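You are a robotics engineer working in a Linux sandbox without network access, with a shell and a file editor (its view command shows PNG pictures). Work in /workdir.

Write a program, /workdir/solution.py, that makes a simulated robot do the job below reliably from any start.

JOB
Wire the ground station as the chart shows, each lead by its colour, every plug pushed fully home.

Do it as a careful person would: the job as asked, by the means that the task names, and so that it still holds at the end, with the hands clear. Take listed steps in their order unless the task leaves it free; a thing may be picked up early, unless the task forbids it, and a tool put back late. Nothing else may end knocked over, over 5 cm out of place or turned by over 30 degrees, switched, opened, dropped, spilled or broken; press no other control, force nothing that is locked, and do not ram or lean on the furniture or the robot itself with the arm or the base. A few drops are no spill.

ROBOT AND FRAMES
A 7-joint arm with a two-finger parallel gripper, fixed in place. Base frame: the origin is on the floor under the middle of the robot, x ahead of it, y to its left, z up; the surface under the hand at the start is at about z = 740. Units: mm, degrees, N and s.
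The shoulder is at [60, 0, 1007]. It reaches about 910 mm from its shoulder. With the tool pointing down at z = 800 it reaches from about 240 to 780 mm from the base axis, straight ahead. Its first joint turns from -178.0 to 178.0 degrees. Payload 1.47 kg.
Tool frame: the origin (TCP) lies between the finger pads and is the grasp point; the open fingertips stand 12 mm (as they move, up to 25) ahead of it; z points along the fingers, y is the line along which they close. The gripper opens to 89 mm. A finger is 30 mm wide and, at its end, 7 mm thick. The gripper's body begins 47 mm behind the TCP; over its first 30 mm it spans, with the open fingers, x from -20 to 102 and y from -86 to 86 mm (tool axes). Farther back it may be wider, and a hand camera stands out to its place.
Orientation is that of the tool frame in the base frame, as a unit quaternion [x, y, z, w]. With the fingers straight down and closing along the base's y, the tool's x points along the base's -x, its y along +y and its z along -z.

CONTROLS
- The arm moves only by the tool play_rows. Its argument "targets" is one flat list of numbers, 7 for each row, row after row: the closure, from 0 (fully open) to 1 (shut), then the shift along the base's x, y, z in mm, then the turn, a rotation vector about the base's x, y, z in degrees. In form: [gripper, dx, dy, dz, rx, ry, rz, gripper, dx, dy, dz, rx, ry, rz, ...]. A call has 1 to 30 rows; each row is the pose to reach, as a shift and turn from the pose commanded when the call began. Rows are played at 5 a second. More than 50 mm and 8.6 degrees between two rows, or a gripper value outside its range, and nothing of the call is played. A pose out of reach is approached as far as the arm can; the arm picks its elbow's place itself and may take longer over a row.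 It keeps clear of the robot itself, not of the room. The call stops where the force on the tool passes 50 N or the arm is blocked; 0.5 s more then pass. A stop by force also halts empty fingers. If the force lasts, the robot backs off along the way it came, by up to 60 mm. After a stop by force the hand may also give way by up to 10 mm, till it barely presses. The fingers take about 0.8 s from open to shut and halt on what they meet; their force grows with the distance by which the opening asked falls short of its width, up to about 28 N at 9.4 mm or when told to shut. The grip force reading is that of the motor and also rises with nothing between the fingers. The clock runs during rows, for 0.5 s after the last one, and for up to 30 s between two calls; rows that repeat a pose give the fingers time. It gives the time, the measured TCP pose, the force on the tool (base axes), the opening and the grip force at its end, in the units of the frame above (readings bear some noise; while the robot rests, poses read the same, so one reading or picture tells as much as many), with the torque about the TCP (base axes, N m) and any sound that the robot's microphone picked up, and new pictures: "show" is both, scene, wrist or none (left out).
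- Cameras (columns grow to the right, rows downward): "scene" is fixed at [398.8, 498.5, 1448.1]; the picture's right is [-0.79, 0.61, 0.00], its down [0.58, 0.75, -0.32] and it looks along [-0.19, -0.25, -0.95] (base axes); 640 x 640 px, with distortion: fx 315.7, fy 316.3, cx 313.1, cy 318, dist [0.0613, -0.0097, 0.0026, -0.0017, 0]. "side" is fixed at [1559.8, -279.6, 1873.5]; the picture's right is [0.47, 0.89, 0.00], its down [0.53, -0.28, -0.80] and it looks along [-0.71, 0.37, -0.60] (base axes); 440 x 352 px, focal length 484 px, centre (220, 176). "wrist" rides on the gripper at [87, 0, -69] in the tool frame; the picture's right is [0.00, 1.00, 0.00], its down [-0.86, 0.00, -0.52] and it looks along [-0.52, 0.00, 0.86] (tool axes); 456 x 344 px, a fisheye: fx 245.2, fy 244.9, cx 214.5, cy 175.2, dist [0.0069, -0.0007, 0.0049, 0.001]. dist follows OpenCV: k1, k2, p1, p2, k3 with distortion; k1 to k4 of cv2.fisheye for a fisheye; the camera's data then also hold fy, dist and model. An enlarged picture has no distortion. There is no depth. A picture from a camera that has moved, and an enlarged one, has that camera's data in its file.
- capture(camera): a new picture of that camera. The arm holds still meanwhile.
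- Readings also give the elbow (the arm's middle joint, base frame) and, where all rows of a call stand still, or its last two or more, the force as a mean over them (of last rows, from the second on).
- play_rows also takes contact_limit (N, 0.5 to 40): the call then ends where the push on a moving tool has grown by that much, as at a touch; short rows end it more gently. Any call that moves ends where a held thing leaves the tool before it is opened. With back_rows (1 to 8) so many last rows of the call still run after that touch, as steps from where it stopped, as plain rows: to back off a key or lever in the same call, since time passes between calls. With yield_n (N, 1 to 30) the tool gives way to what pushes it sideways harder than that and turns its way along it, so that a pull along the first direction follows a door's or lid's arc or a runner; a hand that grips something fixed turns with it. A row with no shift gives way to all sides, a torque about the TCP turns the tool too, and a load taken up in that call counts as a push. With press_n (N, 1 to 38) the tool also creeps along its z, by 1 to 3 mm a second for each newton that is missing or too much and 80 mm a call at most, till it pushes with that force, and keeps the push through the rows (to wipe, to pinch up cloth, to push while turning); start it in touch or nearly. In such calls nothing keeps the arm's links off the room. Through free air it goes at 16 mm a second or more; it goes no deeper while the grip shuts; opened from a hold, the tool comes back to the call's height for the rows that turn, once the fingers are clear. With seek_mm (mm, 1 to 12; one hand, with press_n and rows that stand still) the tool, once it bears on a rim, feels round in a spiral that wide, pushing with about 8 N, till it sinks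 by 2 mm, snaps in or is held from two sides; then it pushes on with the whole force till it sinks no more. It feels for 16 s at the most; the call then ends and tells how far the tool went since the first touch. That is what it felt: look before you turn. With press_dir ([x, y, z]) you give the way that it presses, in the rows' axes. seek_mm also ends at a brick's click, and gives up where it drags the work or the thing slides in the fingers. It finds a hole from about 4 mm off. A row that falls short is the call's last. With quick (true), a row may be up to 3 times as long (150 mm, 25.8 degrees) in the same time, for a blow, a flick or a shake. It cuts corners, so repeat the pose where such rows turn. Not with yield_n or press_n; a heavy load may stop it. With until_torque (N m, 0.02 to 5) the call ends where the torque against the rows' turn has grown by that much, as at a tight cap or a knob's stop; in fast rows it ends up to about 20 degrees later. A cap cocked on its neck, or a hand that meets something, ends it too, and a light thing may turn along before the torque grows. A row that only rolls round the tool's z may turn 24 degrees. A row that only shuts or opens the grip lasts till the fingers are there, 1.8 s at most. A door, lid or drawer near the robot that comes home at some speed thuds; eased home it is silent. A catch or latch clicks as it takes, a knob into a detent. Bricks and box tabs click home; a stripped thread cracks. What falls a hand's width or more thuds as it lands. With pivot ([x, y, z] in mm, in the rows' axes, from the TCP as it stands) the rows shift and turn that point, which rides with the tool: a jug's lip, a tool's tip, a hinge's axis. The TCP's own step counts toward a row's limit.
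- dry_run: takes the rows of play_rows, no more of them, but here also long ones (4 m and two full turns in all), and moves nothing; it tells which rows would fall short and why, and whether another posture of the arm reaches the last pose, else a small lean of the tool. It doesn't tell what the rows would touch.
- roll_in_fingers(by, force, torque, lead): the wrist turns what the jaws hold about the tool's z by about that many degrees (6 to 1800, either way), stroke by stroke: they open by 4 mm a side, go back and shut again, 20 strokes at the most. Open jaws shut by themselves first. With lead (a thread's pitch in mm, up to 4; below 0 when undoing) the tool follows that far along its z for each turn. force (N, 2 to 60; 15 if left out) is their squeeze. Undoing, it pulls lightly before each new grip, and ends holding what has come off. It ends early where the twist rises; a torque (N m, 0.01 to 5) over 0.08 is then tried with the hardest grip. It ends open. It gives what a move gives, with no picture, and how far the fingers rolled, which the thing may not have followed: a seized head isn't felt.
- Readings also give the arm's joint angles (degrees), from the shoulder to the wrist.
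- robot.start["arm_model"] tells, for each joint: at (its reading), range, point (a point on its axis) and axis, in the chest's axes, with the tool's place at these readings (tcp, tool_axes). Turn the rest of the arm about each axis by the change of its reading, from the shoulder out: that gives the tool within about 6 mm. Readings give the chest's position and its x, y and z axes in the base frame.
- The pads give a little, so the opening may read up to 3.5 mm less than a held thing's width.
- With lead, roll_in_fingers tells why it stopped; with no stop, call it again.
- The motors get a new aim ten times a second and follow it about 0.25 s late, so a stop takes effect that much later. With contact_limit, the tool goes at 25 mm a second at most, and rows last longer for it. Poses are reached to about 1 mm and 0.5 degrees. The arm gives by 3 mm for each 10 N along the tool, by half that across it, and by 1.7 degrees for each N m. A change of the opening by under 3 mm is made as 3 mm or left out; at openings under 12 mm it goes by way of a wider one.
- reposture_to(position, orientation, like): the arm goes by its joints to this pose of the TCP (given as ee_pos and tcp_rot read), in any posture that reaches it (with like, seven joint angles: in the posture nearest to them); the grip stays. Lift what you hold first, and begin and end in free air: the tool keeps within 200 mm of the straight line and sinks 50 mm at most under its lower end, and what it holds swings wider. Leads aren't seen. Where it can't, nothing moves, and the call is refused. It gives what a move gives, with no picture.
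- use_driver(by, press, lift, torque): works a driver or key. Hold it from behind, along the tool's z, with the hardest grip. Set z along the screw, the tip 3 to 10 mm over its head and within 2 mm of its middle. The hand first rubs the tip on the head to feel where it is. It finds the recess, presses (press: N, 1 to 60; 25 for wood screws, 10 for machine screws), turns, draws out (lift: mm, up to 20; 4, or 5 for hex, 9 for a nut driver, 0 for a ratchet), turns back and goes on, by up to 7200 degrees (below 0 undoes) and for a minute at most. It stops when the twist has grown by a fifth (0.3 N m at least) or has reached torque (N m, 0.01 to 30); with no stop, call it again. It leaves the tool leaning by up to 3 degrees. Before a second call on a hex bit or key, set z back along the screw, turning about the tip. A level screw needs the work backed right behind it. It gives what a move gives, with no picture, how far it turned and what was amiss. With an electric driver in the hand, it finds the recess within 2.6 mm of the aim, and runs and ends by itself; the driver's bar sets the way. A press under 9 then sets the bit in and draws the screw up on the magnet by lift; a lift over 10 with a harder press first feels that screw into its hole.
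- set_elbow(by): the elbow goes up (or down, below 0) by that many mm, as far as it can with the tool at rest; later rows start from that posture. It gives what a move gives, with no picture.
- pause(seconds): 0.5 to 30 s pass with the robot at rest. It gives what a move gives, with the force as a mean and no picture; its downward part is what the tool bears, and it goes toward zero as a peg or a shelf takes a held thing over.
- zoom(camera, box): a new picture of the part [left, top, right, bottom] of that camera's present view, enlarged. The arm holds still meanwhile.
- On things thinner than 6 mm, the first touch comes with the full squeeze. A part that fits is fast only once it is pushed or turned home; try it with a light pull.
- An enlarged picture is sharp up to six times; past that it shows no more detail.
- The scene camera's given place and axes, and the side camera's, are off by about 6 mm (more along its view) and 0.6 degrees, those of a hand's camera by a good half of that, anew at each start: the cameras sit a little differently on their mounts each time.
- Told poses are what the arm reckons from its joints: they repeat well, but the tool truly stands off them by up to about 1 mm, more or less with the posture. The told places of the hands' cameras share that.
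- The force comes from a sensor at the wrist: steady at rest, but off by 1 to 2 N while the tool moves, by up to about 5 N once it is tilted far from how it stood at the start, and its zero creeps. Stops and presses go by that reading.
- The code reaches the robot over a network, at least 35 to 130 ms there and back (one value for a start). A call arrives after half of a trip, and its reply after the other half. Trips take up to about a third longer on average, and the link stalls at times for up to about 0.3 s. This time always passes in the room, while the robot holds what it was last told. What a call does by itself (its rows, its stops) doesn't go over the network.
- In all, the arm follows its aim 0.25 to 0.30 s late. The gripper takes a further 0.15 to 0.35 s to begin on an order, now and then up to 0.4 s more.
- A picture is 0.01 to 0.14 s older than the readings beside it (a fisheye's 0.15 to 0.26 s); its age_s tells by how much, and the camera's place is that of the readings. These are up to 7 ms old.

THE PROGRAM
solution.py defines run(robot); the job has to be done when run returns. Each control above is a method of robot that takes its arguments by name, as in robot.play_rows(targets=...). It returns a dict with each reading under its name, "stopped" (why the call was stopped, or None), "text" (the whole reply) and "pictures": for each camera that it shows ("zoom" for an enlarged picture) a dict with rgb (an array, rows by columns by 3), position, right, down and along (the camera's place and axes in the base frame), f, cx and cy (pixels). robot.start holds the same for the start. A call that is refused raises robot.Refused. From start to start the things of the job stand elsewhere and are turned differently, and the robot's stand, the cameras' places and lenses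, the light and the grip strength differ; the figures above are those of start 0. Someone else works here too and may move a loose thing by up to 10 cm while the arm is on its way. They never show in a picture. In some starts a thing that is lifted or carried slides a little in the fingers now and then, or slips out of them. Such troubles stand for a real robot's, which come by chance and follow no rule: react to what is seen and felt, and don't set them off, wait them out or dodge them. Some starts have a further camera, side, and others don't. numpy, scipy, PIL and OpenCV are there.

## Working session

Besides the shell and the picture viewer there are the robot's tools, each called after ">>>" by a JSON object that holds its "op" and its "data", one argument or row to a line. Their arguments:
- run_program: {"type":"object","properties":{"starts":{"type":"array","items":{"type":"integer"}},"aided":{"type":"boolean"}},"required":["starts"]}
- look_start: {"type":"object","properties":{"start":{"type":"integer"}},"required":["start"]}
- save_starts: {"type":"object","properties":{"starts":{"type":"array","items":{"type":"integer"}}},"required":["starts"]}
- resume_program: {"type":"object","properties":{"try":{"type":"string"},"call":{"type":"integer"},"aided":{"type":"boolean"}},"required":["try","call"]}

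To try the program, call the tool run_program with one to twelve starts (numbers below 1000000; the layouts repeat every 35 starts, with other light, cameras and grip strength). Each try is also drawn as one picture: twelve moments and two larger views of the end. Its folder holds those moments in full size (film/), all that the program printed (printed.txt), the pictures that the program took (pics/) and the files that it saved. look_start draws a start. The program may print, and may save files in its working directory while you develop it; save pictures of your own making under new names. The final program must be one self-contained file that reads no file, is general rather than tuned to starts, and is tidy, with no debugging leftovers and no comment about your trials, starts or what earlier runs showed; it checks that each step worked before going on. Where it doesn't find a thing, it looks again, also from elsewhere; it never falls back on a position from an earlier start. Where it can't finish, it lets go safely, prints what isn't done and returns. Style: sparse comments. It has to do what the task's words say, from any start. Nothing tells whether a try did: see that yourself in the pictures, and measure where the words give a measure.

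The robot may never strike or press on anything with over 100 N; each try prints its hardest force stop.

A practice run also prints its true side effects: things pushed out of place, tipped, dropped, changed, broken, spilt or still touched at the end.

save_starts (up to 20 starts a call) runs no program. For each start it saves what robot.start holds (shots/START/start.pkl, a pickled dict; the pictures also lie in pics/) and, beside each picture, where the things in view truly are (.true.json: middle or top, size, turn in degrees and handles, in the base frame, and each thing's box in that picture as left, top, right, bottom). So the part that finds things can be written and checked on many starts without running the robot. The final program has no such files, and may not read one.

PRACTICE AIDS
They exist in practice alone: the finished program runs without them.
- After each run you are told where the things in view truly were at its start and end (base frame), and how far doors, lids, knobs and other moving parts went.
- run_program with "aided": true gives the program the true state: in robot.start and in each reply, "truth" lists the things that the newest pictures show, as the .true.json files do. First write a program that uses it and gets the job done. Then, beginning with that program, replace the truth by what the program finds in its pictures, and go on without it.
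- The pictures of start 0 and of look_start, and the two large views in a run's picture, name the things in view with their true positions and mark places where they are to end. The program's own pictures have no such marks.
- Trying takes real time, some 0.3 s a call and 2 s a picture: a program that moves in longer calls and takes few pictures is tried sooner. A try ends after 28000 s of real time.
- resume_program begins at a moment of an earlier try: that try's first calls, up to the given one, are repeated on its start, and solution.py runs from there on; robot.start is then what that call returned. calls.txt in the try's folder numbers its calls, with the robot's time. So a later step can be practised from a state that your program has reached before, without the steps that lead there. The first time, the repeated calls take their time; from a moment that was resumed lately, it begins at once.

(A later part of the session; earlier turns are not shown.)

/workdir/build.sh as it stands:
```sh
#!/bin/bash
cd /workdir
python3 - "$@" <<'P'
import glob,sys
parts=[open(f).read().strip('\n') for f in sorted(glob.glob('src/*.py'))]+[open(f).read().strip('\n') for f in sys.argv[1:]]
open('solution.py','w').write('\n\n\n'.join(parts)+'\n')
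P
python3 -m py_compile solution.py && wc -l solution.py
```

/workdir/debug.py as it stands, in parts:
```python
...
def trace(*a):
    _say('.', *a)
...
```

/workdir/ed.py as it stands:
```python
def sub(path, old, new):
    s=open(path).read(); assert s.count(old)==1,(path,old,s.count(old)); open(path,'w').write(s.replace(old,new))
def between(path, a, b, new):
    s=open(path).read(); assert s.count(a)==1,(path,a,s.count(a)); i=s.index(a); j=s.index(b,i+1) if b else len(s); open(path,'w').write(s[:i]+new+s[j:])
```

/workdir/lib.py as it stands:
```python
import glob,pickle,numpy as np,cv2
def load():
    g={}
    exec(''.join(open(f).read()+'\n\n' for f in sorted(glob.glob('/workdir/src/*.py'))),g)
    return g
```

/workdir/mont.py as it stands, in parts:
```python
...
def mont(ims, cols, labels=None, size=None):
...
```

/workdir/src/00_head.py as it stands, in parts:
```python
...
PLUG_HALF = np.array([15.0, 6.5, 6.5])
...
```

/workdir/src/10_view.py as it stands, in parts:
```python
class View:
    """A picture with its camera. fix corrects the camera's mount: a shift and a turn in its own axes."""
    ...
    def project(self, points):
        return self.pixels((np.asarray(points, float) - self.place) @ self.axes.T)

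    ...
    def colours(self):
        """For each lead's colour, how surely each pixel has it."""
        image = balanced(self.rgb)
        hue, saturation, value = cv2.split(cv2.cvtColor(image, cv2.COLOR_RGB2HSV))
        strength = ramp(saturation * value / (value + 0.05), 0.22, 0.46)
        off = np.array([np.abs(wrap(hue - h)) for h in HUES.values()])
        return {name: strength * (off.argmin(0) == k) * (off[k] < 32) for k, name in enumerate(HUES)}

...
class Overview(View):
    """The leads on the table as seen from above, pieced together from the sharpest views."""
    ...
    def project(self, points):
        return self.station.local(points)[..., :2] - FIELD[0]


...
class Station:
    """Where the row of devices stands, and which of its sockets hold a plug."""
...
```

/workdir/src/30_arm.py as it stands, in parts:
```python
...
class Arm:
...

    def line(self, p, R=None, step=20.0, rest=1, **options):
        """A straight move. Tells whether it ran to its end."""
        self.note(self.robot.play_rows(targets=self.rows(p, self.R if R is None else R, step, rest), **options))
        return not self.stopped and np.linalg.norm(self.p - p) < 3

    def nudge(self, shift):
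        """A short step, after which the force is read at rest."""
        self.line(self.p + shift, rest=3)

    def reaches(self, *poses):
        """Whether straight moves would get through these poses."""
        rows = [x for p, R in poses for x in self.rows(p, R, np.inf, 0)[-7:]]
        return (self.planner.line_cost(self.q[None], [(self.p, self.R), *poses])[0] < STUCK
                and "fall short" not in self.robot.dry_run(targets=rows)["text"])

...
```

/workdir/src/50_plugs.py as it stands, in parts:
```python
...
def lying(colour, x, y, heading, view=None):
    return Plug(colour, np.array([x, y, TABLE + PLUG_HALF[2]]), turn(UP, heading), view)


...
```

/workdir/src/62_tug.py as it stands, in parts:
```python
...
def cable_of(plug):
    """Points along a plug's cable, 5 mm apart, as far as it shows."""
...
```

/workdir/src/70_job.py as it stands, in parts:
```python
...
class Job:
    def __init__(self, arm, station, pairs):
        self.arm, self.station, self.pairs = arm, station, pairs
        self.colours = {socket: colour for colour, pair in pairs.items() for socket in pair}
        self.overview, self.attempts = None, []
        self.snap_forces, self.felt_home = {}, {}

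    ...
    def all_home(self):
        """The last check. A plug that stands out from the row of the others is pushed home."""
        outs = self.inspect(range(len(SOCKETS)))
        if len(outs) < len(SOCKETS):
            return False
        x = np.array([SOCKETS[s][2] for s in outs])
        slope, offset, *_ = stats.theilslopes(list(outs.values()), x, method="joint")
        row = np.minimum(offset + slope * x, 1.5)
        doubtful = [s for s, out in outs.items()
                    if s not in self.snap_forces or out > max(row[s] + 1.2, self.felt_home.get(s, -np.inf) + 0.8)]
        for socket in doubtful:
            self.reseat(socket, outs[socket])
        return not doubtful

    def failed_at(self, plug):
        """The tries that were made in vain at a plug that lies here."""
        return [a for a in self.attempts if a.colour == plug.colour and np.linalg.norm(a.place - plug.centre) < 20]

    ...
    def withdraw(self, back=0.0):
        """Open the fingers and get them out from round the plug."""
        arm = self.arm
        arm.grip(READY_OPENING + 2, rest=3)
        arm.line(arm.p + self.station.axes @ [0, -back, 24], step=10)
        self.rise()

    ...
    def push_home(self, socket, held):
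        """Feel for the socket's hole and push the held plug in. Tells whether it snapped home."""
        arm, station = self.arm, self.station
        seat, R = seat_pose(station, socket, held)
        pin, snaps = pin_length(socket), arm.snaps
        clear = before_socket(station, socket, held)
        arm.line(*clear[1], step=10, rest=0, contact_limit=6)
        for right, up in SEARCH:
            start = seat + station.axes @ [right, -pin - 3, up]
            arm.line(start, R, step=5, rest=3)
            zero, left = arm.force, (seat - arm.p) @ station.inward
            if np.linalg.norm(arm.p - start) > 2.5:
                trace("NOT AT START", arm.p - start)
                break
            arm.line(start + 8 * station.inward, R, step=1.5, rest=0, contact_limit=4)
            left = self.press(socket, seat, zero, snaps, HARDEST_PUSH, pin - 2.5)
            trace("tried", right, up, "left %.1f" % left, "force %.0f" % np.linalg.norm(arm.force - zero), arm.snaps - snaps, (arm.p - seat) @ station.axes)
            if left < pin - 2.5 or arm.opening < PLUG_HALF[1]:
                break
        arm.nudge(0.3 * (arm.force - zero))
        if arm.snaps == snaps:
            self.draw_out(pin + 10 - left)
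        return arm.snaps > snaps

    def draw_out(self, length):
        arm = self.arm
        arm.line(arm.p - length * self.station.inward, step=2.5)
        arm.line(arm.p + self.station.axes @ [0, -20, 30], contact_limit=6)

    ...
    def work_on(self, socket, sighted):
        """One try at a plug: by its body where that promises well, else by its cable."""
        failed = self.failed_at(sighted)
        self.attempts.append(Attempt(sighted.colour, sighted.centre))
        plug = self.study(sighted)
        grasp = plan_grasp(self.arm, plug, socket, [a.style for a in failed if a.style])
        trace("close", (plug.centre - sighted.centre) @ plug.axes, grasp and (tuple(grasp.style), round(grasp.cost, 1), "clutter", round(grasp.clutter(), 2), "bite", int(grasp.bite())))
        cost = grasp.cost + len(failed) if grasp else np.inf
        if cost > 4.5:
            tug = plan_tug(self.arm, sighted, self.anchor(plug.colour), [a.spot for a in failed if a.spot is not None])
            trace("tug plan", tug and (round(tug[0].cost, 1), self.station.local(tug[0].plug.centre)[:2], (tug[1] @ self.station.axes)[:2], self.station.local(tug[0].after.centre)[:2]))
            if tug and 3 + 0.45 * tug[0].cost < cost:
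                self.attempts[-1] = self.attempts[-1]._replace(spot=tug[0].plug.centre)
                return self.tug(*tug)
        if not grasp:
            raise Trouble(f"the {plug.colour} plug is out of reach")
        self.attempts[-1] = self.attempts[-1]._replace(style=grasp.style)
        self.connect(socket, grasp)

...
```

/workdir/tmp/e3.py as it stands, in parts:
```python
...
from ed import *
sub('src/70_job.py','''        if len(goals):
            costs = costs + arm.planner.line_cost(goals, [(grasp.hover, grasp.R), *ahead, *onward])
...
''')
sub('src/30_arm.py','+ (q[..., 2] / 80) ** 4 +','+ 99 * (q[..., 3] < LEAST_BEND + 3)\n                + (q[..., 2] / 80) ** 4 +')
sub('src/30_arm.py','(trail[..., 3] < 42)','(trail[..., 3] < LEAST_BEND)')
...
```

```bash
cd /workdir && cat > rs.py <<'E'
import sys,re,glob
# one line per round
for run in sys.argv[1:]:
    out=[];cur=None
    for l in open(run+'/trace.txt'):
        if not l.startswith('.'): continue
        l=l[2:].strip()
        if l.startswith('survey'): n=l.split()[1]
        if l.startswith('=== next'): cur=[n,l[9:]]; out.append(cur); continue
        if cur is None: continue
        if l.startswith('option'): continue
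        if l.startswith('close'):
            m=re.search(r"\(\((.*?)\), ([\d.]+), 'clutter', ([\d.]+)",l); cur.append('(%s) c%s/%s'%(m.group(1).replace(' ',''),m.group(2),m.group(3)) if m else 'nograsp')
        elif l.startswith('tug plan'): cur.append('notug' if 'None' in l else 'tug'+re.sub(r'array|\s|\.\d','',l[8:]))
        elif l.startswith('tug ended'): cur.append('TUG'+('!' if 'stopped' in l else ''))
        elif l.startswith('touch'): cur.append('t'+l[6:])
        elif l.startswith('opening'): cur.append('o'+l[8:])
        elif l.startswith('tried'): cur.append('IN' if l.split()[7]!='0' else 'x')
        elif l.startswith('lay down'): cur.append('laid'+re.sub(r'\s+',',',re.sub(r'\.\d*','',l[12:])))
        elif l.startswith('TROUBLE'): cur.append('!'+l[8:].replace('the ','')[:28])
        elif l.startswith(('CAUGHT','reseat','NOT AT','missing','no way',"hover p",'real')): cur.append(l[:34] if l[0] in 'rC' else l[:9])
    print('==',run,len(out))
    for c in out:
        if c[-1]!='IN' or 'x' in c or len(c)>7: print(' '.join(c))
E
python3 rs.py runs/015_start5 runs/015_start22; python3 ortho.py runs/015_start5 0 18
```

```text
== runs/015_start5 45
#28 orange 4 (10,0,12,0,4) c3.3/0.19 t6.34 !something is in way of finge
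#45 orange 8 (47,8,12,0,0) c1.1/0.0 t-1.03 o13.2 x NOT AT ST laid[,315,-185,6]
#130 purple 7 (10,-20,0,22,0) c11.4/0.89 notug t12.62 !something is in way of finge
#147 purple 7 (0,26,180,22,0) c11.9/0.73 tug(11,([143,-96]),([208,-71]),([157,-101])) !cable can't be taken there
#160 purple 7 (0,26,180,22,0) c12.1/0.72 tug(15,([141,-96]),([208,-69]),([156,-101])) !cable can't be taken there
#173 purple 7 (0,26,180,22,0) c12.1/0.72 tug(19,([142,-97]),([208,-69]),([156,-101])) !cable can't be taken there
#186 orange 8 (47,0,0,0,0) c0.2/0.0 t-0.72 o13.2 x NOT AT ST laid[,316,-185,6]
#230 orange 8 (47,-8,12,0,0) c0.9/0.0 t-0.72 o13.2 x NOT AT ST laid[,316,-185,6]
#311 purple 7 (0,26,180,22,0) c11.9/0.71 notug t12.73 !something is in way of finge
#330 orange 8 (47,8,12,0,0) c0.9/0.0 t-0.87 o13.2 x NOT AT ST laid[,301,-185,6]
#412 purple 7 (47,-8,-12,0,0) c12.1/3.75 notug t12.41 !something is in way of finge
#547 orange 8 (47,0,0,0,0) c0.2/0.0 t-0.62 o13.2 x NOT AT ST laid[,332,-135,6]
#591 orange 8 (47,0,0,0,0) c0.2/0.0 t-0.72 o12.7 x NOT AT ST laid[,332,-135,6]
#634 orange 8 (47,-8,12,0,0) c1.0/0.0 t-0.89 o13.2 x NOT AT ST laid[,331,-135,6]
#677 orange 8 (47,8,-12,0,0) c1.0/0.0 t-0.85 o12.7 x NOT AT ST laid[,331,-135,6]
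#720 orange 8 (47,-8,-12,0,0) c1.0/0.0 t-0.68 o12.7 x NOT AT ST laid[,331,-135,6]
#802 orange 8 (47,8,12,0,0) c1.0/0.0 tug(0,([316,-177]),([-24,-31]),([313,-169])) t-0.69 o2.8 TUG
#827 orange 8 (47,-8,-12,0,0) c1.0/0.0 tug(1,([296,-213.]),([-39,3]),([298.,-192.])) t-0.49 o2.8 TUG
#852 orange 8 (47,-8,-12,0,0) c0.9/0.0 t-0.78 o13.2 x NOT AT ST laid[,331,-135,6]
#935 orange 8 (47,8,12,0,0) c1.0/0.0 tug(1,([304,-201]),([-38,-10]),([319,-163])) t-0.49 o3.2 TUG
#960 orange 8 (47,0,0,0,0) c0.2/0.0 t-0.62 o13.2 x NOT AT ST laid[,331,-135,6]
#1003 orange 8 (47,8,12,0,0) c1.0/0.0 tug(1,([281,-218]),([-40.,-1]),([320,-159])) t-0.39 o3.2 TUG
#1028 orange 8 (47,8,12,0,0) c0.9/0.0 t-0.97 o13.2 x NOT AT ST laid[,332,-135,6]
#1071 purple 7 !purple plug is no longer the
#1086 orange 8 (47,8,12,0,0) c1.0/0.0 tug(1,([255,-229]),([-39,8]),([324,-159])) t-0.49 o3.2 TUG
#1111 purple 7 !purple plug is no longer the
#1126 purple 7 !purple plug is no longer the
#1141 purple 7 !purple plug is no longer the
#1156 orange 8 (47,0,24,0,0) c1.6/0.0 tug(1,([227,-222]),([-39,4]),([300,-173])) t-0.39 o3.2 TUG
#1181 orange 8 (47,8,12,0,0) c0.9/0.0 t-0.86 o13.2 x NOT AT ST laid[,331,-135,6]
#1224 orange 8 (47,8,12,0,0) c1.0/0.0 tug(1,([195,-228]),([-39,8]),([321,-160.])) t-0.49 o3.2 TUG
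#1249 purple 7 !purple plug is no longer the
#1264 purple 7 !purple plug is no longer the
#1279 orange 8 (47,0,24,0,0) c1.6/0.0 tug(1,([169,-233]),([-37,14]),([300,-168])) t-0.49 o3.2 TUG
#1304 orange 8 (47,-8,-12,0,0) c0.9/0.0 t-0.84 o13.2 x NOT AT ST laid[,331,-135,6]
#1347 orange 8 (47,8,12,0,0) c1.0/0.0 tug(2,([148,-211]),([-35,18]),([322,-159])) t-0.19 o3.2 TUG
#1372 orange 8 (47,8,12,0,0) c1.0/0.0 tug(0,([284,-180]),([-34,-20]),([301.,-161])) t-0.49 o3.2 TUG real 2826 s, cpu 164 s, sim 2268 s
== runs/015_start22 33
#29 purple 9 (47,8,12,0,0) c1.0/0.0 t0.35 o13.1 x NOT AT ST laid[305,-85,6]
#148 purple 9 (47,0,0,0,0) c0.2/0.0 t0.98 o13.1 x NOT AT ST laid[305,-85,6]
#191 purple 9 (47,-8,12,0,0) c1.0/0.0 t0.81 o13.1 x NOT AT ST laid[306,-85,6]
#233 purple 9 (47,8,-12,0,0) c1.0/0.0 t0.79 o12.8 x NOT AT ST laid[306,-85,6]
#353 orange 8 (47,0,0,0,0) c0.3/0.03 t0.88 o12.8 no way to laid[,347,-195,6]
#500 orange 4 (0,14,180,22,0) c6.7/0.07 tug(6,([4,-96]),([78,-15]),([2,-84])) t0.81 o3.2 TUG
#525 orange 4 (10,0,0,0,0) c1.7/0.41 t0.78 o13.1 laid[,61,-95,6] CAUGHT [  59.5 -102.1  155.7] [-1.
#556 orange 4 (0,0,0,-17,0) c9.5/1.25 tug(2,([71,-205]),([119,-11]),([99,-195])) t0.61 o3.2 TUG
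#621 purple 9 (47,0,0,0,0) c0.3/0.0 t0.88 o13.1 x NOT AT ST laid[,322,-115,6]
#665 purple 9 (47,0,0,0,0) c0.2/0.0 t1.08 o12.8 x NOT AT ST laid[,320,-115,6]
#708 purple 9 (47,-8,12,0,0) c1.0/0.0 t0.75 o13.1 x NOT AT ST laid[,321,-115,6]
#750 purple 9 (47,8,12,0,0) c1.0/0.0 t0.77 o13.1 x NOT AT ST laid[,321,-105,6]
#792 purple 9 (47,0,0,0,0) c0.2/0.0 t0.98 o13.1 x NOT AT ST laid[,321,-115,6]
#835 purple 9 (47,8,-12,0,0) c1.0/0.0 t0.43 o13.1 x NOT AT ST laid[,321,-105,6]
#877 purple 9 (47,-8,-12,0,0) c1.0/0.0 tug(0,([333,-145]),([-12,-38.]),([329.,-139])) t1.01 o2.9 TUG
#902 purple 9 (47,0,0,0,0) c0.2/0.0 t1.08 o13.1 x NOT AT ST laid[,321,-115,6]
#945 purple 7 (28,0,0,0,0) c0.8/0.0 t0.79 o12.8 laid[-15,-95,6]
#973 purple 9 (47,8,12,0,0) c1.0/0.0 t0.71 o12.8 IN CAUGHT [344.9 -29.2 104. ] [0.2 0. CAUGHT [344.9 -29.2 103.2] [ 0.2 -
#1021 purple 7 (10,0,0,0,0) c0.0/0.0 t1.08 o17.9 !fingers didn't shut on what 
#1042 purple 7 (28,0,0,0,0) c0.7/0.0 t0.79 o17.9 !fingers didn't shut on what 
#1063 purple 7 (19,-8,0,0,0) c0.7/0.0 t0.76 o16.6 !fingers didn't shut on what 
#1083 purple 7 (19,8,0,0,0) c0.7/0.0 t0.73 o18.2 !fingers didn't shut on what 
#1103 purple 7 (10,0,0,0,4) c1.3/0.0 tug(4,([145,-141.]),([219,6]),([164,-134])) t1.01 o2.6 TUG! CAUGHT [ 317.7 -132.2   87.3] [ 0. CAUGHT [ 317.5 -132.9   80.8] [ 0.
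#1134 purple 7 (10,0,0,0,0) c10.0/5.42 tug(1,([143,-159.]),([51,-61.]),([161,-176])) t0.91 o2.6 TUG
#1159 purple 7 (10,0,0,0,0) c0.0/0.0 t0.88 o13.1 IN reseat 3 -0.93 [ -4.3 -28.7  12.2] reseat 8 1.09 [ -7.7 -20.1   6.7]  reseat 8 2.59 [ -7.6 -20.7   6.4]  real 3066 s, cpu 114 s, sim 2080 s
39
```

View /workdir/tmp/m.png

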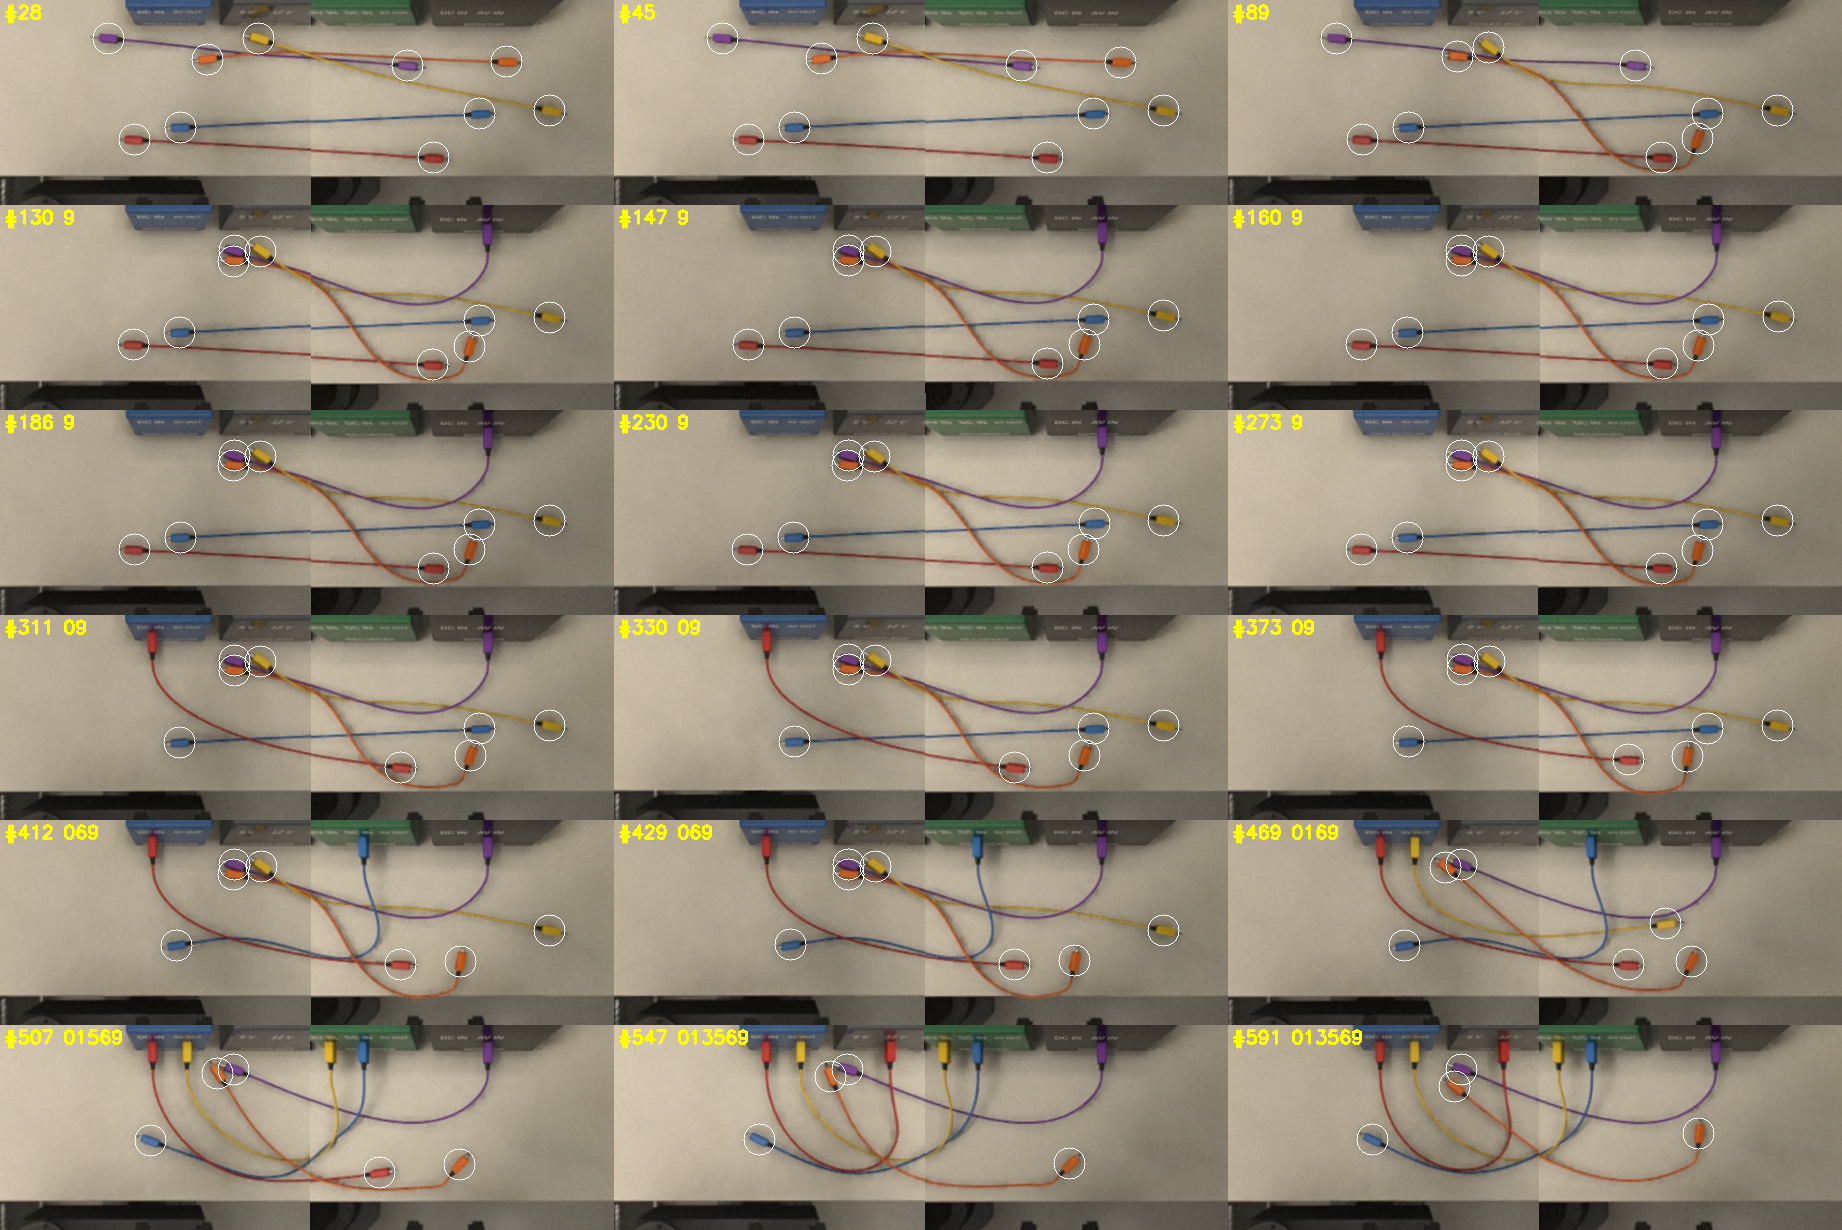

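```bash
cd /workdir && grep -n -m1 -B14 -A3 "NOT AT" runs/015_start5/trace.txt | cut -c1-135;  grep -n -m1 -B14 -A3 "NOT AT" runs/015_start22/trace.txt | cut -c1-135; grep -h rings runs/015_start{5,22}/trace.txt; grep -h -B3 -A3 CAUGHT runs/015_start22/trace.txt | cut -c1-125 | tail -28
```

```text
79-   #63 99s rows [302.1 -53.2  67.8] [-0.1, -1.1, -2.6] 13.2 [  50   42  -22   97   84   50 -117]  
80-   #64 100s rows [301.3 -46.1  62.5] [-0.27, -0.89, -2.9] 13.2 [  50   43  -22   96   84   48 -117]  
81-   #65 102s rows [301.7 -43.1  62.8] [-0.7, -0.9, -2.9] 13.2 [  50   43  -21   96   84   48 -116] stopped in row 6: touch 
82-. push left 9.8 [-0.4 -0.   0. ] [-0.3 -9.8  0.4]
83-   #66 104s rows [302.1 -43.1  62.8] [-1.27, -3.51, -2.19] 13.2 [  50   43  -22   95   84   49 -116]  
84-. push left 9.8 [-1.  -2.6  0.7] [ 0.1 -9.8  0.4]
85-   #67 105s rows [302.2 -42.7  62.9] [-2.07, -6.2, -1.36] 13.2 [  50   43  -22   95   84   49 -116]  
86-. push left 9.4 [-1.8 -5.3  1.5] [ 0.2 -9.4  0.5]
87-   #68 106s rows [302.2 -42.   62.7] [-3.21, -8.33, -0.67] 13.2 [  50   43  -22   95   83   49 -116]  
88-. push left 8.7 [-3.  -7.4  2.2] [ 0.2 -8.7  0.3]
89-   #69 108s rows [302.3 -41.8  62.8] [-4.5, -10.84, 0.16] 13.2 [  50   43  -22   94   83   49 -115]  
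90-. push left 8.5 [-4.3 -9.9  3.1] [ 0.3 -8.5  0.4]
91-. tried 0 0 left 8.5 force 11 0 [ 0.3 -8.5  0.4]
92-   #70 109s rows [301.6 -41.9  62.4] [0.14, -3.49, -4.51] 13.2 [  50   43  -21   96   84   48 -117]  
93:. NOT AT START [-0.4  4.4 -1.8]
94-   #71 111s rows [301.6 -41.9  62.4] [0.32, -3.29, -4.87] 13.2 [  50   43  -21   96   84   48 -117]  
95-   #72 112s rows [301.1 -50.9  64. ] [-0.4, -0.9, -2.9] 13.2 [  50   42  -21   97   85   49 -118]  
96-   #73 115s rows [300.6 -71.3  93.6] [-0.6, -0.7, -2.7] 13.2 [  49   37  -22  100   82   50 -117]  
53-   #46 pic
54-. hold [ 0.4  1.3 -0.1] [-0.1  0.3  0.1 -0.3] raw [0.6 1.  0.5 0. ]
55-   #47 76s rows [351.3 -57.   68.7] [-0.2, -0.4, 0.1] 13.1 [  71   56  -49   91  102   64 -112]  
56-   #48 78s rows [352.1 -50.3  62. ] [-0.07, -0.06, 0.31] 13.1 [  71   58  -50   89  104   65 -112]  
57-   #49 80s rows [352.4 -47.4  61.8] [0.0, -0.6, 0.7] 13.1 [  70   58  -49   88  104   65 -112] stopped in row 5: touch 
58-. push left 13.9 [ 0.1 -0.5  0.4] [  0.4 -13.9  -0.4]
59-   #50 81s rows [352.5 -47.4  61.9] [-1.6, -3.95, 1.32] 13.1 [  70   58  -49   88  104   65 -112]  
60-. push left 13.9 [-1.5 -3.9  1. ] [  0.5 -13.9  -0.3]
61-   #51 82s rows [352.5 -47.4  62. ] [-2.62, -6.24, 1.85] 13.1 [  70   58  -49   88  104   65 -112]  
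62-. push left 13.9 [-2.6 -6.2  1.5] [  0.5 -13.9  -0.2]
63-   #52 84s rows [352.7 -47.3  62.1] [-4.76, -9.86, 3.04] 13.1 [  70   58  -49   88  104   65 -111]  
64-. push left 13.8 [-4.7 -9.8  2.7] [  0.7 -13.8  -0.1]
65-. tried 0 0 left 13.8 force 11 0 [  0.7 -13.8  -0.1]
66-   #53 85s rows [351.2 -44.8  64.1] [-0.34, -1.03, 0.17] 13.1 [  71   58  -49   89  104   64 -112]  
67:. NOT AT START [-0.8  5.7  0.1]
68-   #54 87s rows [351.2 -44.8  64.1] [-0.78, -0.75, -0.13] 13.1 [  71   58  -49   89  104   64 -112]  
69-   #55 89s rows [351.4 -58.   64.9] [0.3, 0.0, 0.5] 13.1 [  71   56  -50   91  104   64 -113]  
70-   #56 91s rows [350.7 -77.9  94.7] [-0.2, 0.0, 0.3] 13.1 [  72   52  -52   95  100   66 -113]  
. rings 29 29 0.36 [259.7 488.7 740. ] 90.27 [ 0.3 -2.4 -0.3 -0.1  0.4  0.4]
. rings 29 29 0.33 [210.8 540.4 740. ] 90.15 [ 0.8 -1.8 -0.2  0.1  0.3 -0.2]
   #545 894s rows [  59.5 -102.1  155.7] [-1.7, 1.5, -0.9] 21.8 [ 64   3  -2 129   8  40 -32] stopped in row 6: touch 
. CAUGHT [  59.5 -102.1  155.7] [-1.8  0.9 -1.7]
   #546 899s rows [  62.3 -103.6   56.9] [0.8, 0.0, 1.5] 22.1 [ 63  15   0 133  11  24 -36]  
   #547 901s rows [ 31. -87.  57.] [1.1, 0.1, 1.3] 22.1 [ 66  15   1 133   9  24 -30]  
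   #548 910s rows [ 31.  -87.3 249.8] [1.1, 0.0, 1.4] 22.1 [ 64  -4   2 120   5  55 -25]  
--
   #1007 1641s rows [350.5 -29.8  62.3] [0.75, 0.18, 1.1] 22.1 [  47   47   -9   85   72   39 -104]  
   #1008 1642s rows [344.8 -29.1  89.6] [0.9, -1.8, -0.1] 22.1 [  46   44   -9   87   71   40 -103]  
   #1009 1644s rows [344.9 -29.2 104. ] [1.1, -1.8, 3.0] 22.1 [  46   42   -9   88   70   41 -102] stopped in row 2: touch 
. CAUGHT [344.9 -29.2 104. ] [0.2 0.  3.1]
   #1010 1645s rows [344.3 -29.   96.7] [0.2, -2.1, 0.0] 22.1 [  46   43   -9   87   70   41 -102] stopped in row 1: touch 
   #1011 1646s rows [344.9 -29.2 103.2] [0.4, -2.3, 2.7] 22.1 [  46   42   -9   88   70   41 -102] stopped in row 1: touch 
. CAUGHT [344.9 -29.2 103.2] [ 0.2 -0.2  2.7]
   #1012 1648s rows [344.8 -29.   95.9] [0.0, -1.7, 0.3] 22.1 [  46   43   -8   88   70   40 -102] stopped in row 2: touch 
   #1013 1654s rows [345.9 -29.4 250.2] [0.7, 0.5, 1.3] 22.1 [ 47  31 -12  84  57  50 -84]  
   #1014 1656s rp [ 289.3 -186.   270.3] [ 33  10   2 100  14  62 -62] dq 0  
--
   #1118 1820s rows [ 319.1 -130.    29. ] [-0.54, 1.98, 1.66] 21.1 [  40   43    1   88   -1   48 -136]  
   #1119 1822s rows [ 319.7 -133.5   50.6] [-1.4, 3.5, 0.5] 21.8 [  40   41    2   88   -1   50 -137]  
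   #1120 1825s rows [ 317.7 -132.2   87.3] [-0.6, 2.0, -0.4] 21.8 [  39   38    2   87   -1   55 -137] stopped in row 3: touc
. CAUGHT [ 317.7 -132.2   87.3] [ 0.8 -1.5 -0.9]
   #1121 1827s rows [ 319.5 -133.6   51. ] [-0.6, 2.3, 1.2] 21.1 [  39   41    3   88   -2   51 -137]  
   #1122 1828s rows [ 319.7 -134.6   51.3] [-0.4, 1.8, 1.3] 21.1 [  38   41    3   88   -2   51 -137] stopped in row 1: touch
   #1123 1830s rows [ 317.5 -132.9   80.8] [-0.4, 2.5, 0.4] 21.1 [  38   38    4   88   -2   54 -137] stopped in row 2: touch
. CAUGHT [ 317.5 -132.9   80.8] [ 0.   0.7 -0.9]
   #1124 1832s rows [ 320.3 -133.7   51.8] [-0.8, 2.1, 1.1] 21.1 [  38   41    4   88   -3   51 -137]  
   #1125 1835s rows [ 290.2 -116.1   51.7] [0.9, 0.0, 0.6] 21.8 [  40   39    4   91   -3   50 -133]  
   #1126 1843s rows [ 290.5 -116.9  249.5] [0.9, 0.2, 0.5] 21.8 [  40   28    4   75   -2   77 -134]  
```

```bash
cd /workdir && grep -B22 -m1 "#1008 " runs/015_start22/trace.txt | cut -c1-125; grep -h "reseat\|inspect" runs/015_start22/trace.txt | tail -34 | cut -c3-60 | tr '\n' ';'
```

```text
   #996 1625s rows [351.4 -40.1  61.9] [-2.8, -6.93, 0.62] 12.8 [  45   47  -10   86   74   41 -106]  
. push left 6.8 [-3.9 -7.5 -0.9] [-0.6 -6.8 -1.7]
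   #997 1626s rows [351.6 -40.1  62. ] [-5.68, -11.9, 3.2] 13.1 [  45   47  -10   86   73   41 -106]  
. push left 6.8 [ -6.8 -12.5   1.7] [-0.4 -6.8 -1.6]
   #998 1627s rows [351.7 -39.6  62.1] [-6.16, -14.5, 2.97] 13.1 [  46   47  -10   86   73   41 -106]  
. push left 6.3 [ -7.3 -15.1   1.4] [-0.3 -6.3 -1.5]
   #999 1629s rows [351.9 -39.2  62.3] [-7.69, -18.27, 4.09] 13.1 [  46   47  -10   86   73   41 -105]  
. push left 5.9 [ -8.8 -18.8   2.5] [-0.1 -5.9 -1.3]
   #1000 1630s rows [351.9 -38.6  62.6] [-9.1, -22.01, 5.16] 13.1 [  46   47  -10   86   72   41 -104]  
. push left 5.3 [-10.2 -22.6   3.6] [-0.1 -5.3 -1. ]
   #1001 1632s rows [352.1 -38.1  62.7] [-10.34, -25.98, 6.34] 13.1 [  46   47  -10   85   72   41 -104]  
. push left 4.8 [-11.5 -26.6   4.8] [ 0.1 -4.8 -0.9]
   #1002 1633s rows [352.3 -37.5  62.8] [-12.03, -30.09, 7.35] 13.1 [  46   47  -10   85   72   41 -104]  
. push left 4.2 [-13.2 -30.7   5.8] [ 0.3 -4.2 -0.8]
   #1003 1634s rows [352.6 -36.8  62.9] [-11.59, -31.91, 7.59] 13.4 [  46   48  -10   85   72   41 -103]  
. push left 3.5 [-12.7 -32.5   6. ] [ 0.6 -3.5 -0.7]
   #1004 1636s rows [351.  -29.5  62.4] [-9.03, -27.07, 5.88] 12.8 [  47   48  -10   84   72   40 -102]  snap
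. push left -3.8 [-10.2 -27.6   4.3] [-1.   3.8 -1.2]
   #1005 1637s rows [351.  -29.5  62.4] [-8.58, -26.8, 5.33] 12.8 [  47   48  -10   84   72   40 -102]  
. tried 0 0 left -3.8 force 29 1 [-1.   3.8 -1.2]
   #1006 1639s rows [350.5 -29.7  62.3] [4.77, -8.83, -3.29] 12.8 [  47   47  -10   85   73   39 -104]  
   #1007 1641s rows [350.5 -29.8  62.3] [0.75, 0.18, 1.1] 22.1 [  47   47   -9   85   72   39 -104]  
   #1008 1642s rows [344.8 -29.1  89.6] [0.9, -1.8, -0.1] 22.1 [  46   44   -9   87   71   40 -103]  
inspect 0 -1.3;inspect 1 0.1;inspect 2 -0.6;inspect 3 0.9;inspect 4 -0.4;inspect 5 -0.6;inspect 6 0.2;inspect 7 0.2;inspect 8 1.7;inspect 9 0.2;reseat 3 -0.93 [ -4.3 -28.7  12.2] 13.1 0;reseat 8 1.09 [ -7.7 -20.1   6.7] 13.1 0;inspect 0 0.2;inspect 1 0.8;inspect 2 0.3;inspect 3 -0.4;inspect 4 -0.4;inspect 5 0.6;inspect 6 -0.3;inspect 7 -0.2;inspect 8 2.7;inspect 9 0.1;reseat 8 2.59 [ -7.6 -20.7   6.4] 13.1 0;inspect 0 -0.9;inspect 1 -0.7;inspect 2 -0.5;inspect 3 -0.4;inspect 4 -0.2;inspect 5 0.2;inspect 6 -0.5;inspect 7 -0.1;inspect 8 -1.0;inspect 9 0.1;
```

```bash
cd /workdir && cat > tmp/e4.py <<'E'
import sys; sys.path.insert(0,'/workdir')
from ed import *
J='src/70_job.py'
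sub('src/30_arm.py','''    def reaches(self''','''    def relax(self, zero):
        """Take the load off the tool, so that it stands where it is told to."""
        for _ in range(4):
            if np.linalg.norm(self.force - zero) > 3:
                self.nudge(0.35 * (self.force - zero))

    def settle(self, p, R=None, **options):
        """A straight move, made good if it ends beside its goal."""
        return self.line(p, R, **options) or not self.stopped and self.line(p, R, **options)

    def reaches(self''')
sub('src/30_arm.py','np.linalg.norm(self.p - p) < 3\n','np.linalg.norm(self.p - p) < within\n')
sub('src/30_arm.py','step=20.0, rest=1, **options):','step=20.0, rest=1, within=3.0, **options):')
sub('src/30_arm.py','''    def settle(self, p, R=None, **options):
        """A straight move, made good if it ends beside its goal."""
        return self.line(p, R, **options) or not self.stopped and self.line(p, R, **options)
''','''    def settle(self, p, R=None, **options):
        """A straight move, made good if it ends beside its goal."""
        return self.line(p, R, within=1.0, **options) or not self.stopped and self.line(p, R, **options)
''')
between(J,'''            arm.line(start, R, step=5, rest=3)''','''            arm.line(start + 8''','''            if not arm.settle(start, R, step=5, rest=3):
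                trace("NOT AT START", arm.p - start)
                break
            zero = arm.force
''')
sub(J,'''            if left < pin - 2.5 or arm.opening < PLUG_HALF[1]:
                break
        arm.nudge(0.3 * (arm.force - zero))
        if arm.snaps == snaps:
            self.draw_out(pin + 10 - left)
''','''            arm.relax(zero)
            if left < pin - 2.5 or arm.opening < PLUG_HALF[1]:
                break
        if arm.snaps == snaps:
            self.draw_out(pin + 10 - (seat - arm.p) @ station.inward)
''')
sub(J,'''        arm.nudge(0.3 * (arm.force - zero))
        if arm.snaps == snaps and''','''        arm.relax(zero)
        if arm.snaps == snaps and''')
sub(J,'''        if arm.snaps == snaps:
            self.felt_home[socket] = out
''','''        self.felt_home.add(socket)
''')
sub(J,'self.snap_forces, self.felt_home = {}, {}','self.snap_forces, self.felt_home = {}, set()')
sub(J,'''        doubtful = [s for s, out in outs.items()
                    if s not in self.snap_forces or out > max(row[s] + 1.2, self.felt_home.get(s, -np.inf) + 0.8)]
''','''        doubtful = [s for s, out in outs.items() if s not in self.snap_forces or out > row[s] + 1.2 and s not in self.felt_home]
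''')
sub(J,'''        failed = self.failed_at(sighted)
''','''        failed = self.failed_at(sighted)
        self.felt_home.clear()
''')
sub(J,'arm.line(arm.p + self.station.axes @ [0, -back, 24], step=10)','arm.settle(arm.p + self.station.axes @ [0, -back, 24], step=10)')
sub(J,'arm.line(arm.p - length * self.station.inward, step=2.5)','arm.settle(arm.p - length * self.station.inward, step=2.5)')
E
python3 tmp/e4.py; ./build.sh debug.py; cat > tmp/t18.py <<'E'
import sys; sys.path.insert(0,'/workdir')
from lib import *; from mont import mont
G=load(); globals().update({k:v for k,v in G.items() if not k.startswith('__')})
run=sys.argv[1]; L={e['n']:e for t,e in pickle.load(open(f'{run}/log.pkl','rb')) if t=='survey'}
ims=[];lab=[]
for a in sys.argv[2:]:
    n,col=a.split(','); e=L[int(n)]; st=Station(*e['station'][:3]); st.filled=e['station'][3]
    vs=[View(p,e['fix']) for p in e['pics']]; ov=Overview(st,vs)
    im=np.zeros(ov.colours['red'].shape+(3,))+60
    for c,bgr in dict(red=(0,0,255),orange=(0,128,255),yellow=(0,230,230),blue=(255,120,0),purple=(200,0,160)).items():
        im+=ov.colours[c][...,None]*(np.array(bgr)-60)
    im=im.clip(0,255).astype(np.uint8)
    for c,p,h in e['plugs']:
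        if c==col:
            for q in cable_of(lying(c,*p[:2],h,ov)): cv2.circle(im,tuple(int(x) for x in ov.project(q)),1,(255,255,255),-1)
    ims.append(im[::-1,200:1000].copy()); lab.append(a)
cv2.imwrite('tmp/m.png',mont(ims,2,lab))
E
python3 tmp/t18.py runs/015_start5 130,purple 147,purple 412,purple 1071,purple
```

```text
1760 solution.py
```

View /workdir/tmp/m.png

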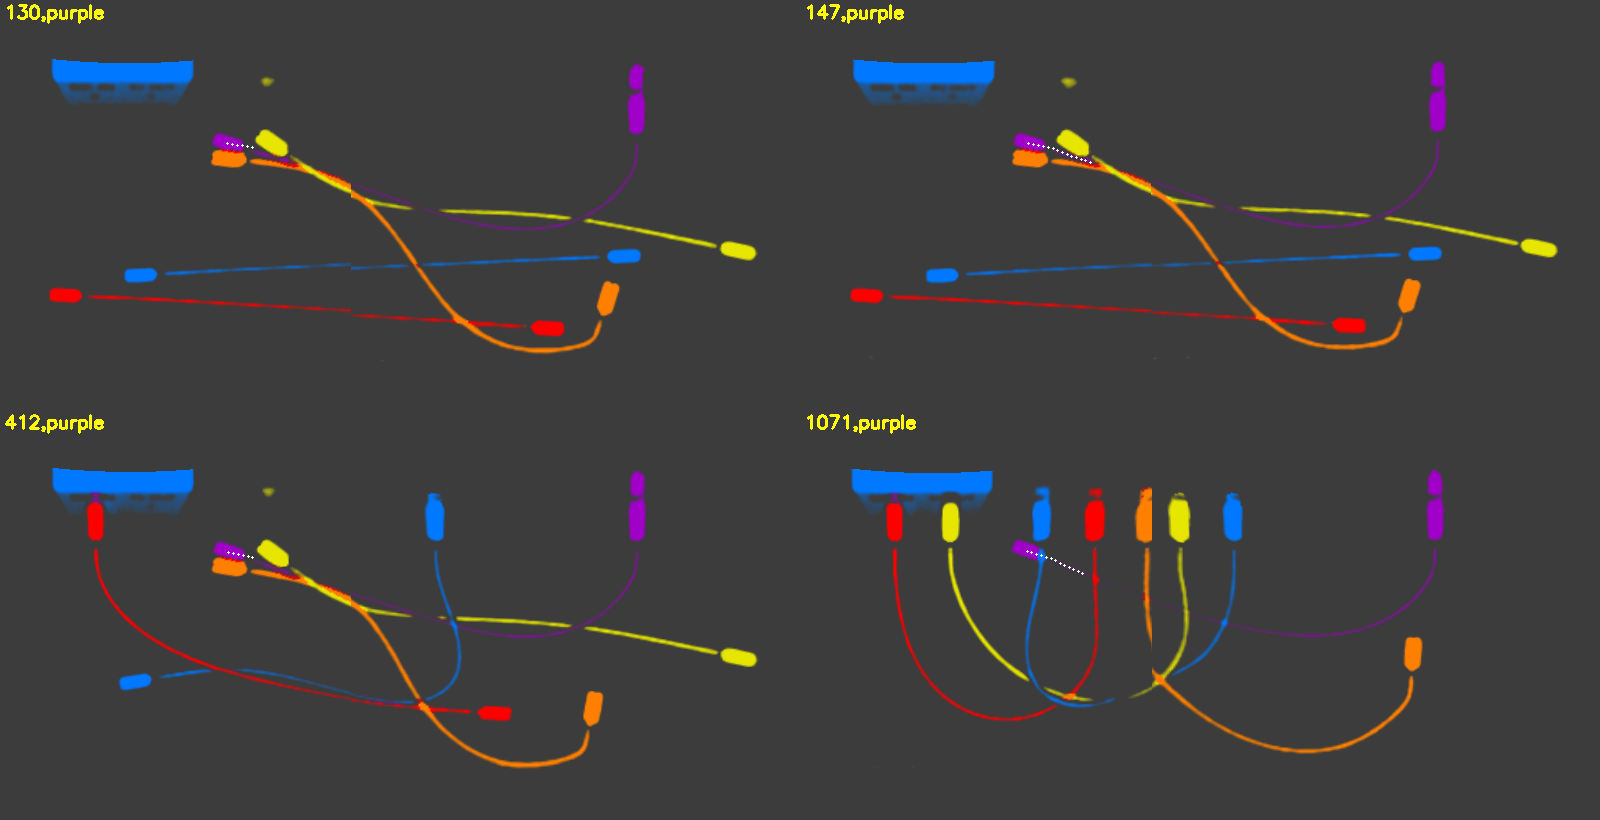

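```bash
cd /workdir && cat > pv.py <<'E'
import sys; sys.path.insert(0,'/workdir')
from lib import *; from mont import mont
run=sys.argv[1]; L=[e for t,e in pickle.load(open(f'{run}/log.pkl','rb')) if t=='pic']
ims=[];lab=[]
for a in sys.argv[2:]:
    lo,hi=(list(map(int,a.split('-')))*2)[:2]
    for e in L:
        if lo<=e['n']<=hi: ims.append(e['pic']['rgb'][...,::-1]); lab.append(e['n'])
cv2.imwrite('tmp/m.png',mont(ims,min(len(ims),6),lab,(300,300)))
E
python3 pv.py runs/015_start22 1022-1030 1043-1050 1064-1070
```

```text
(no output)
```

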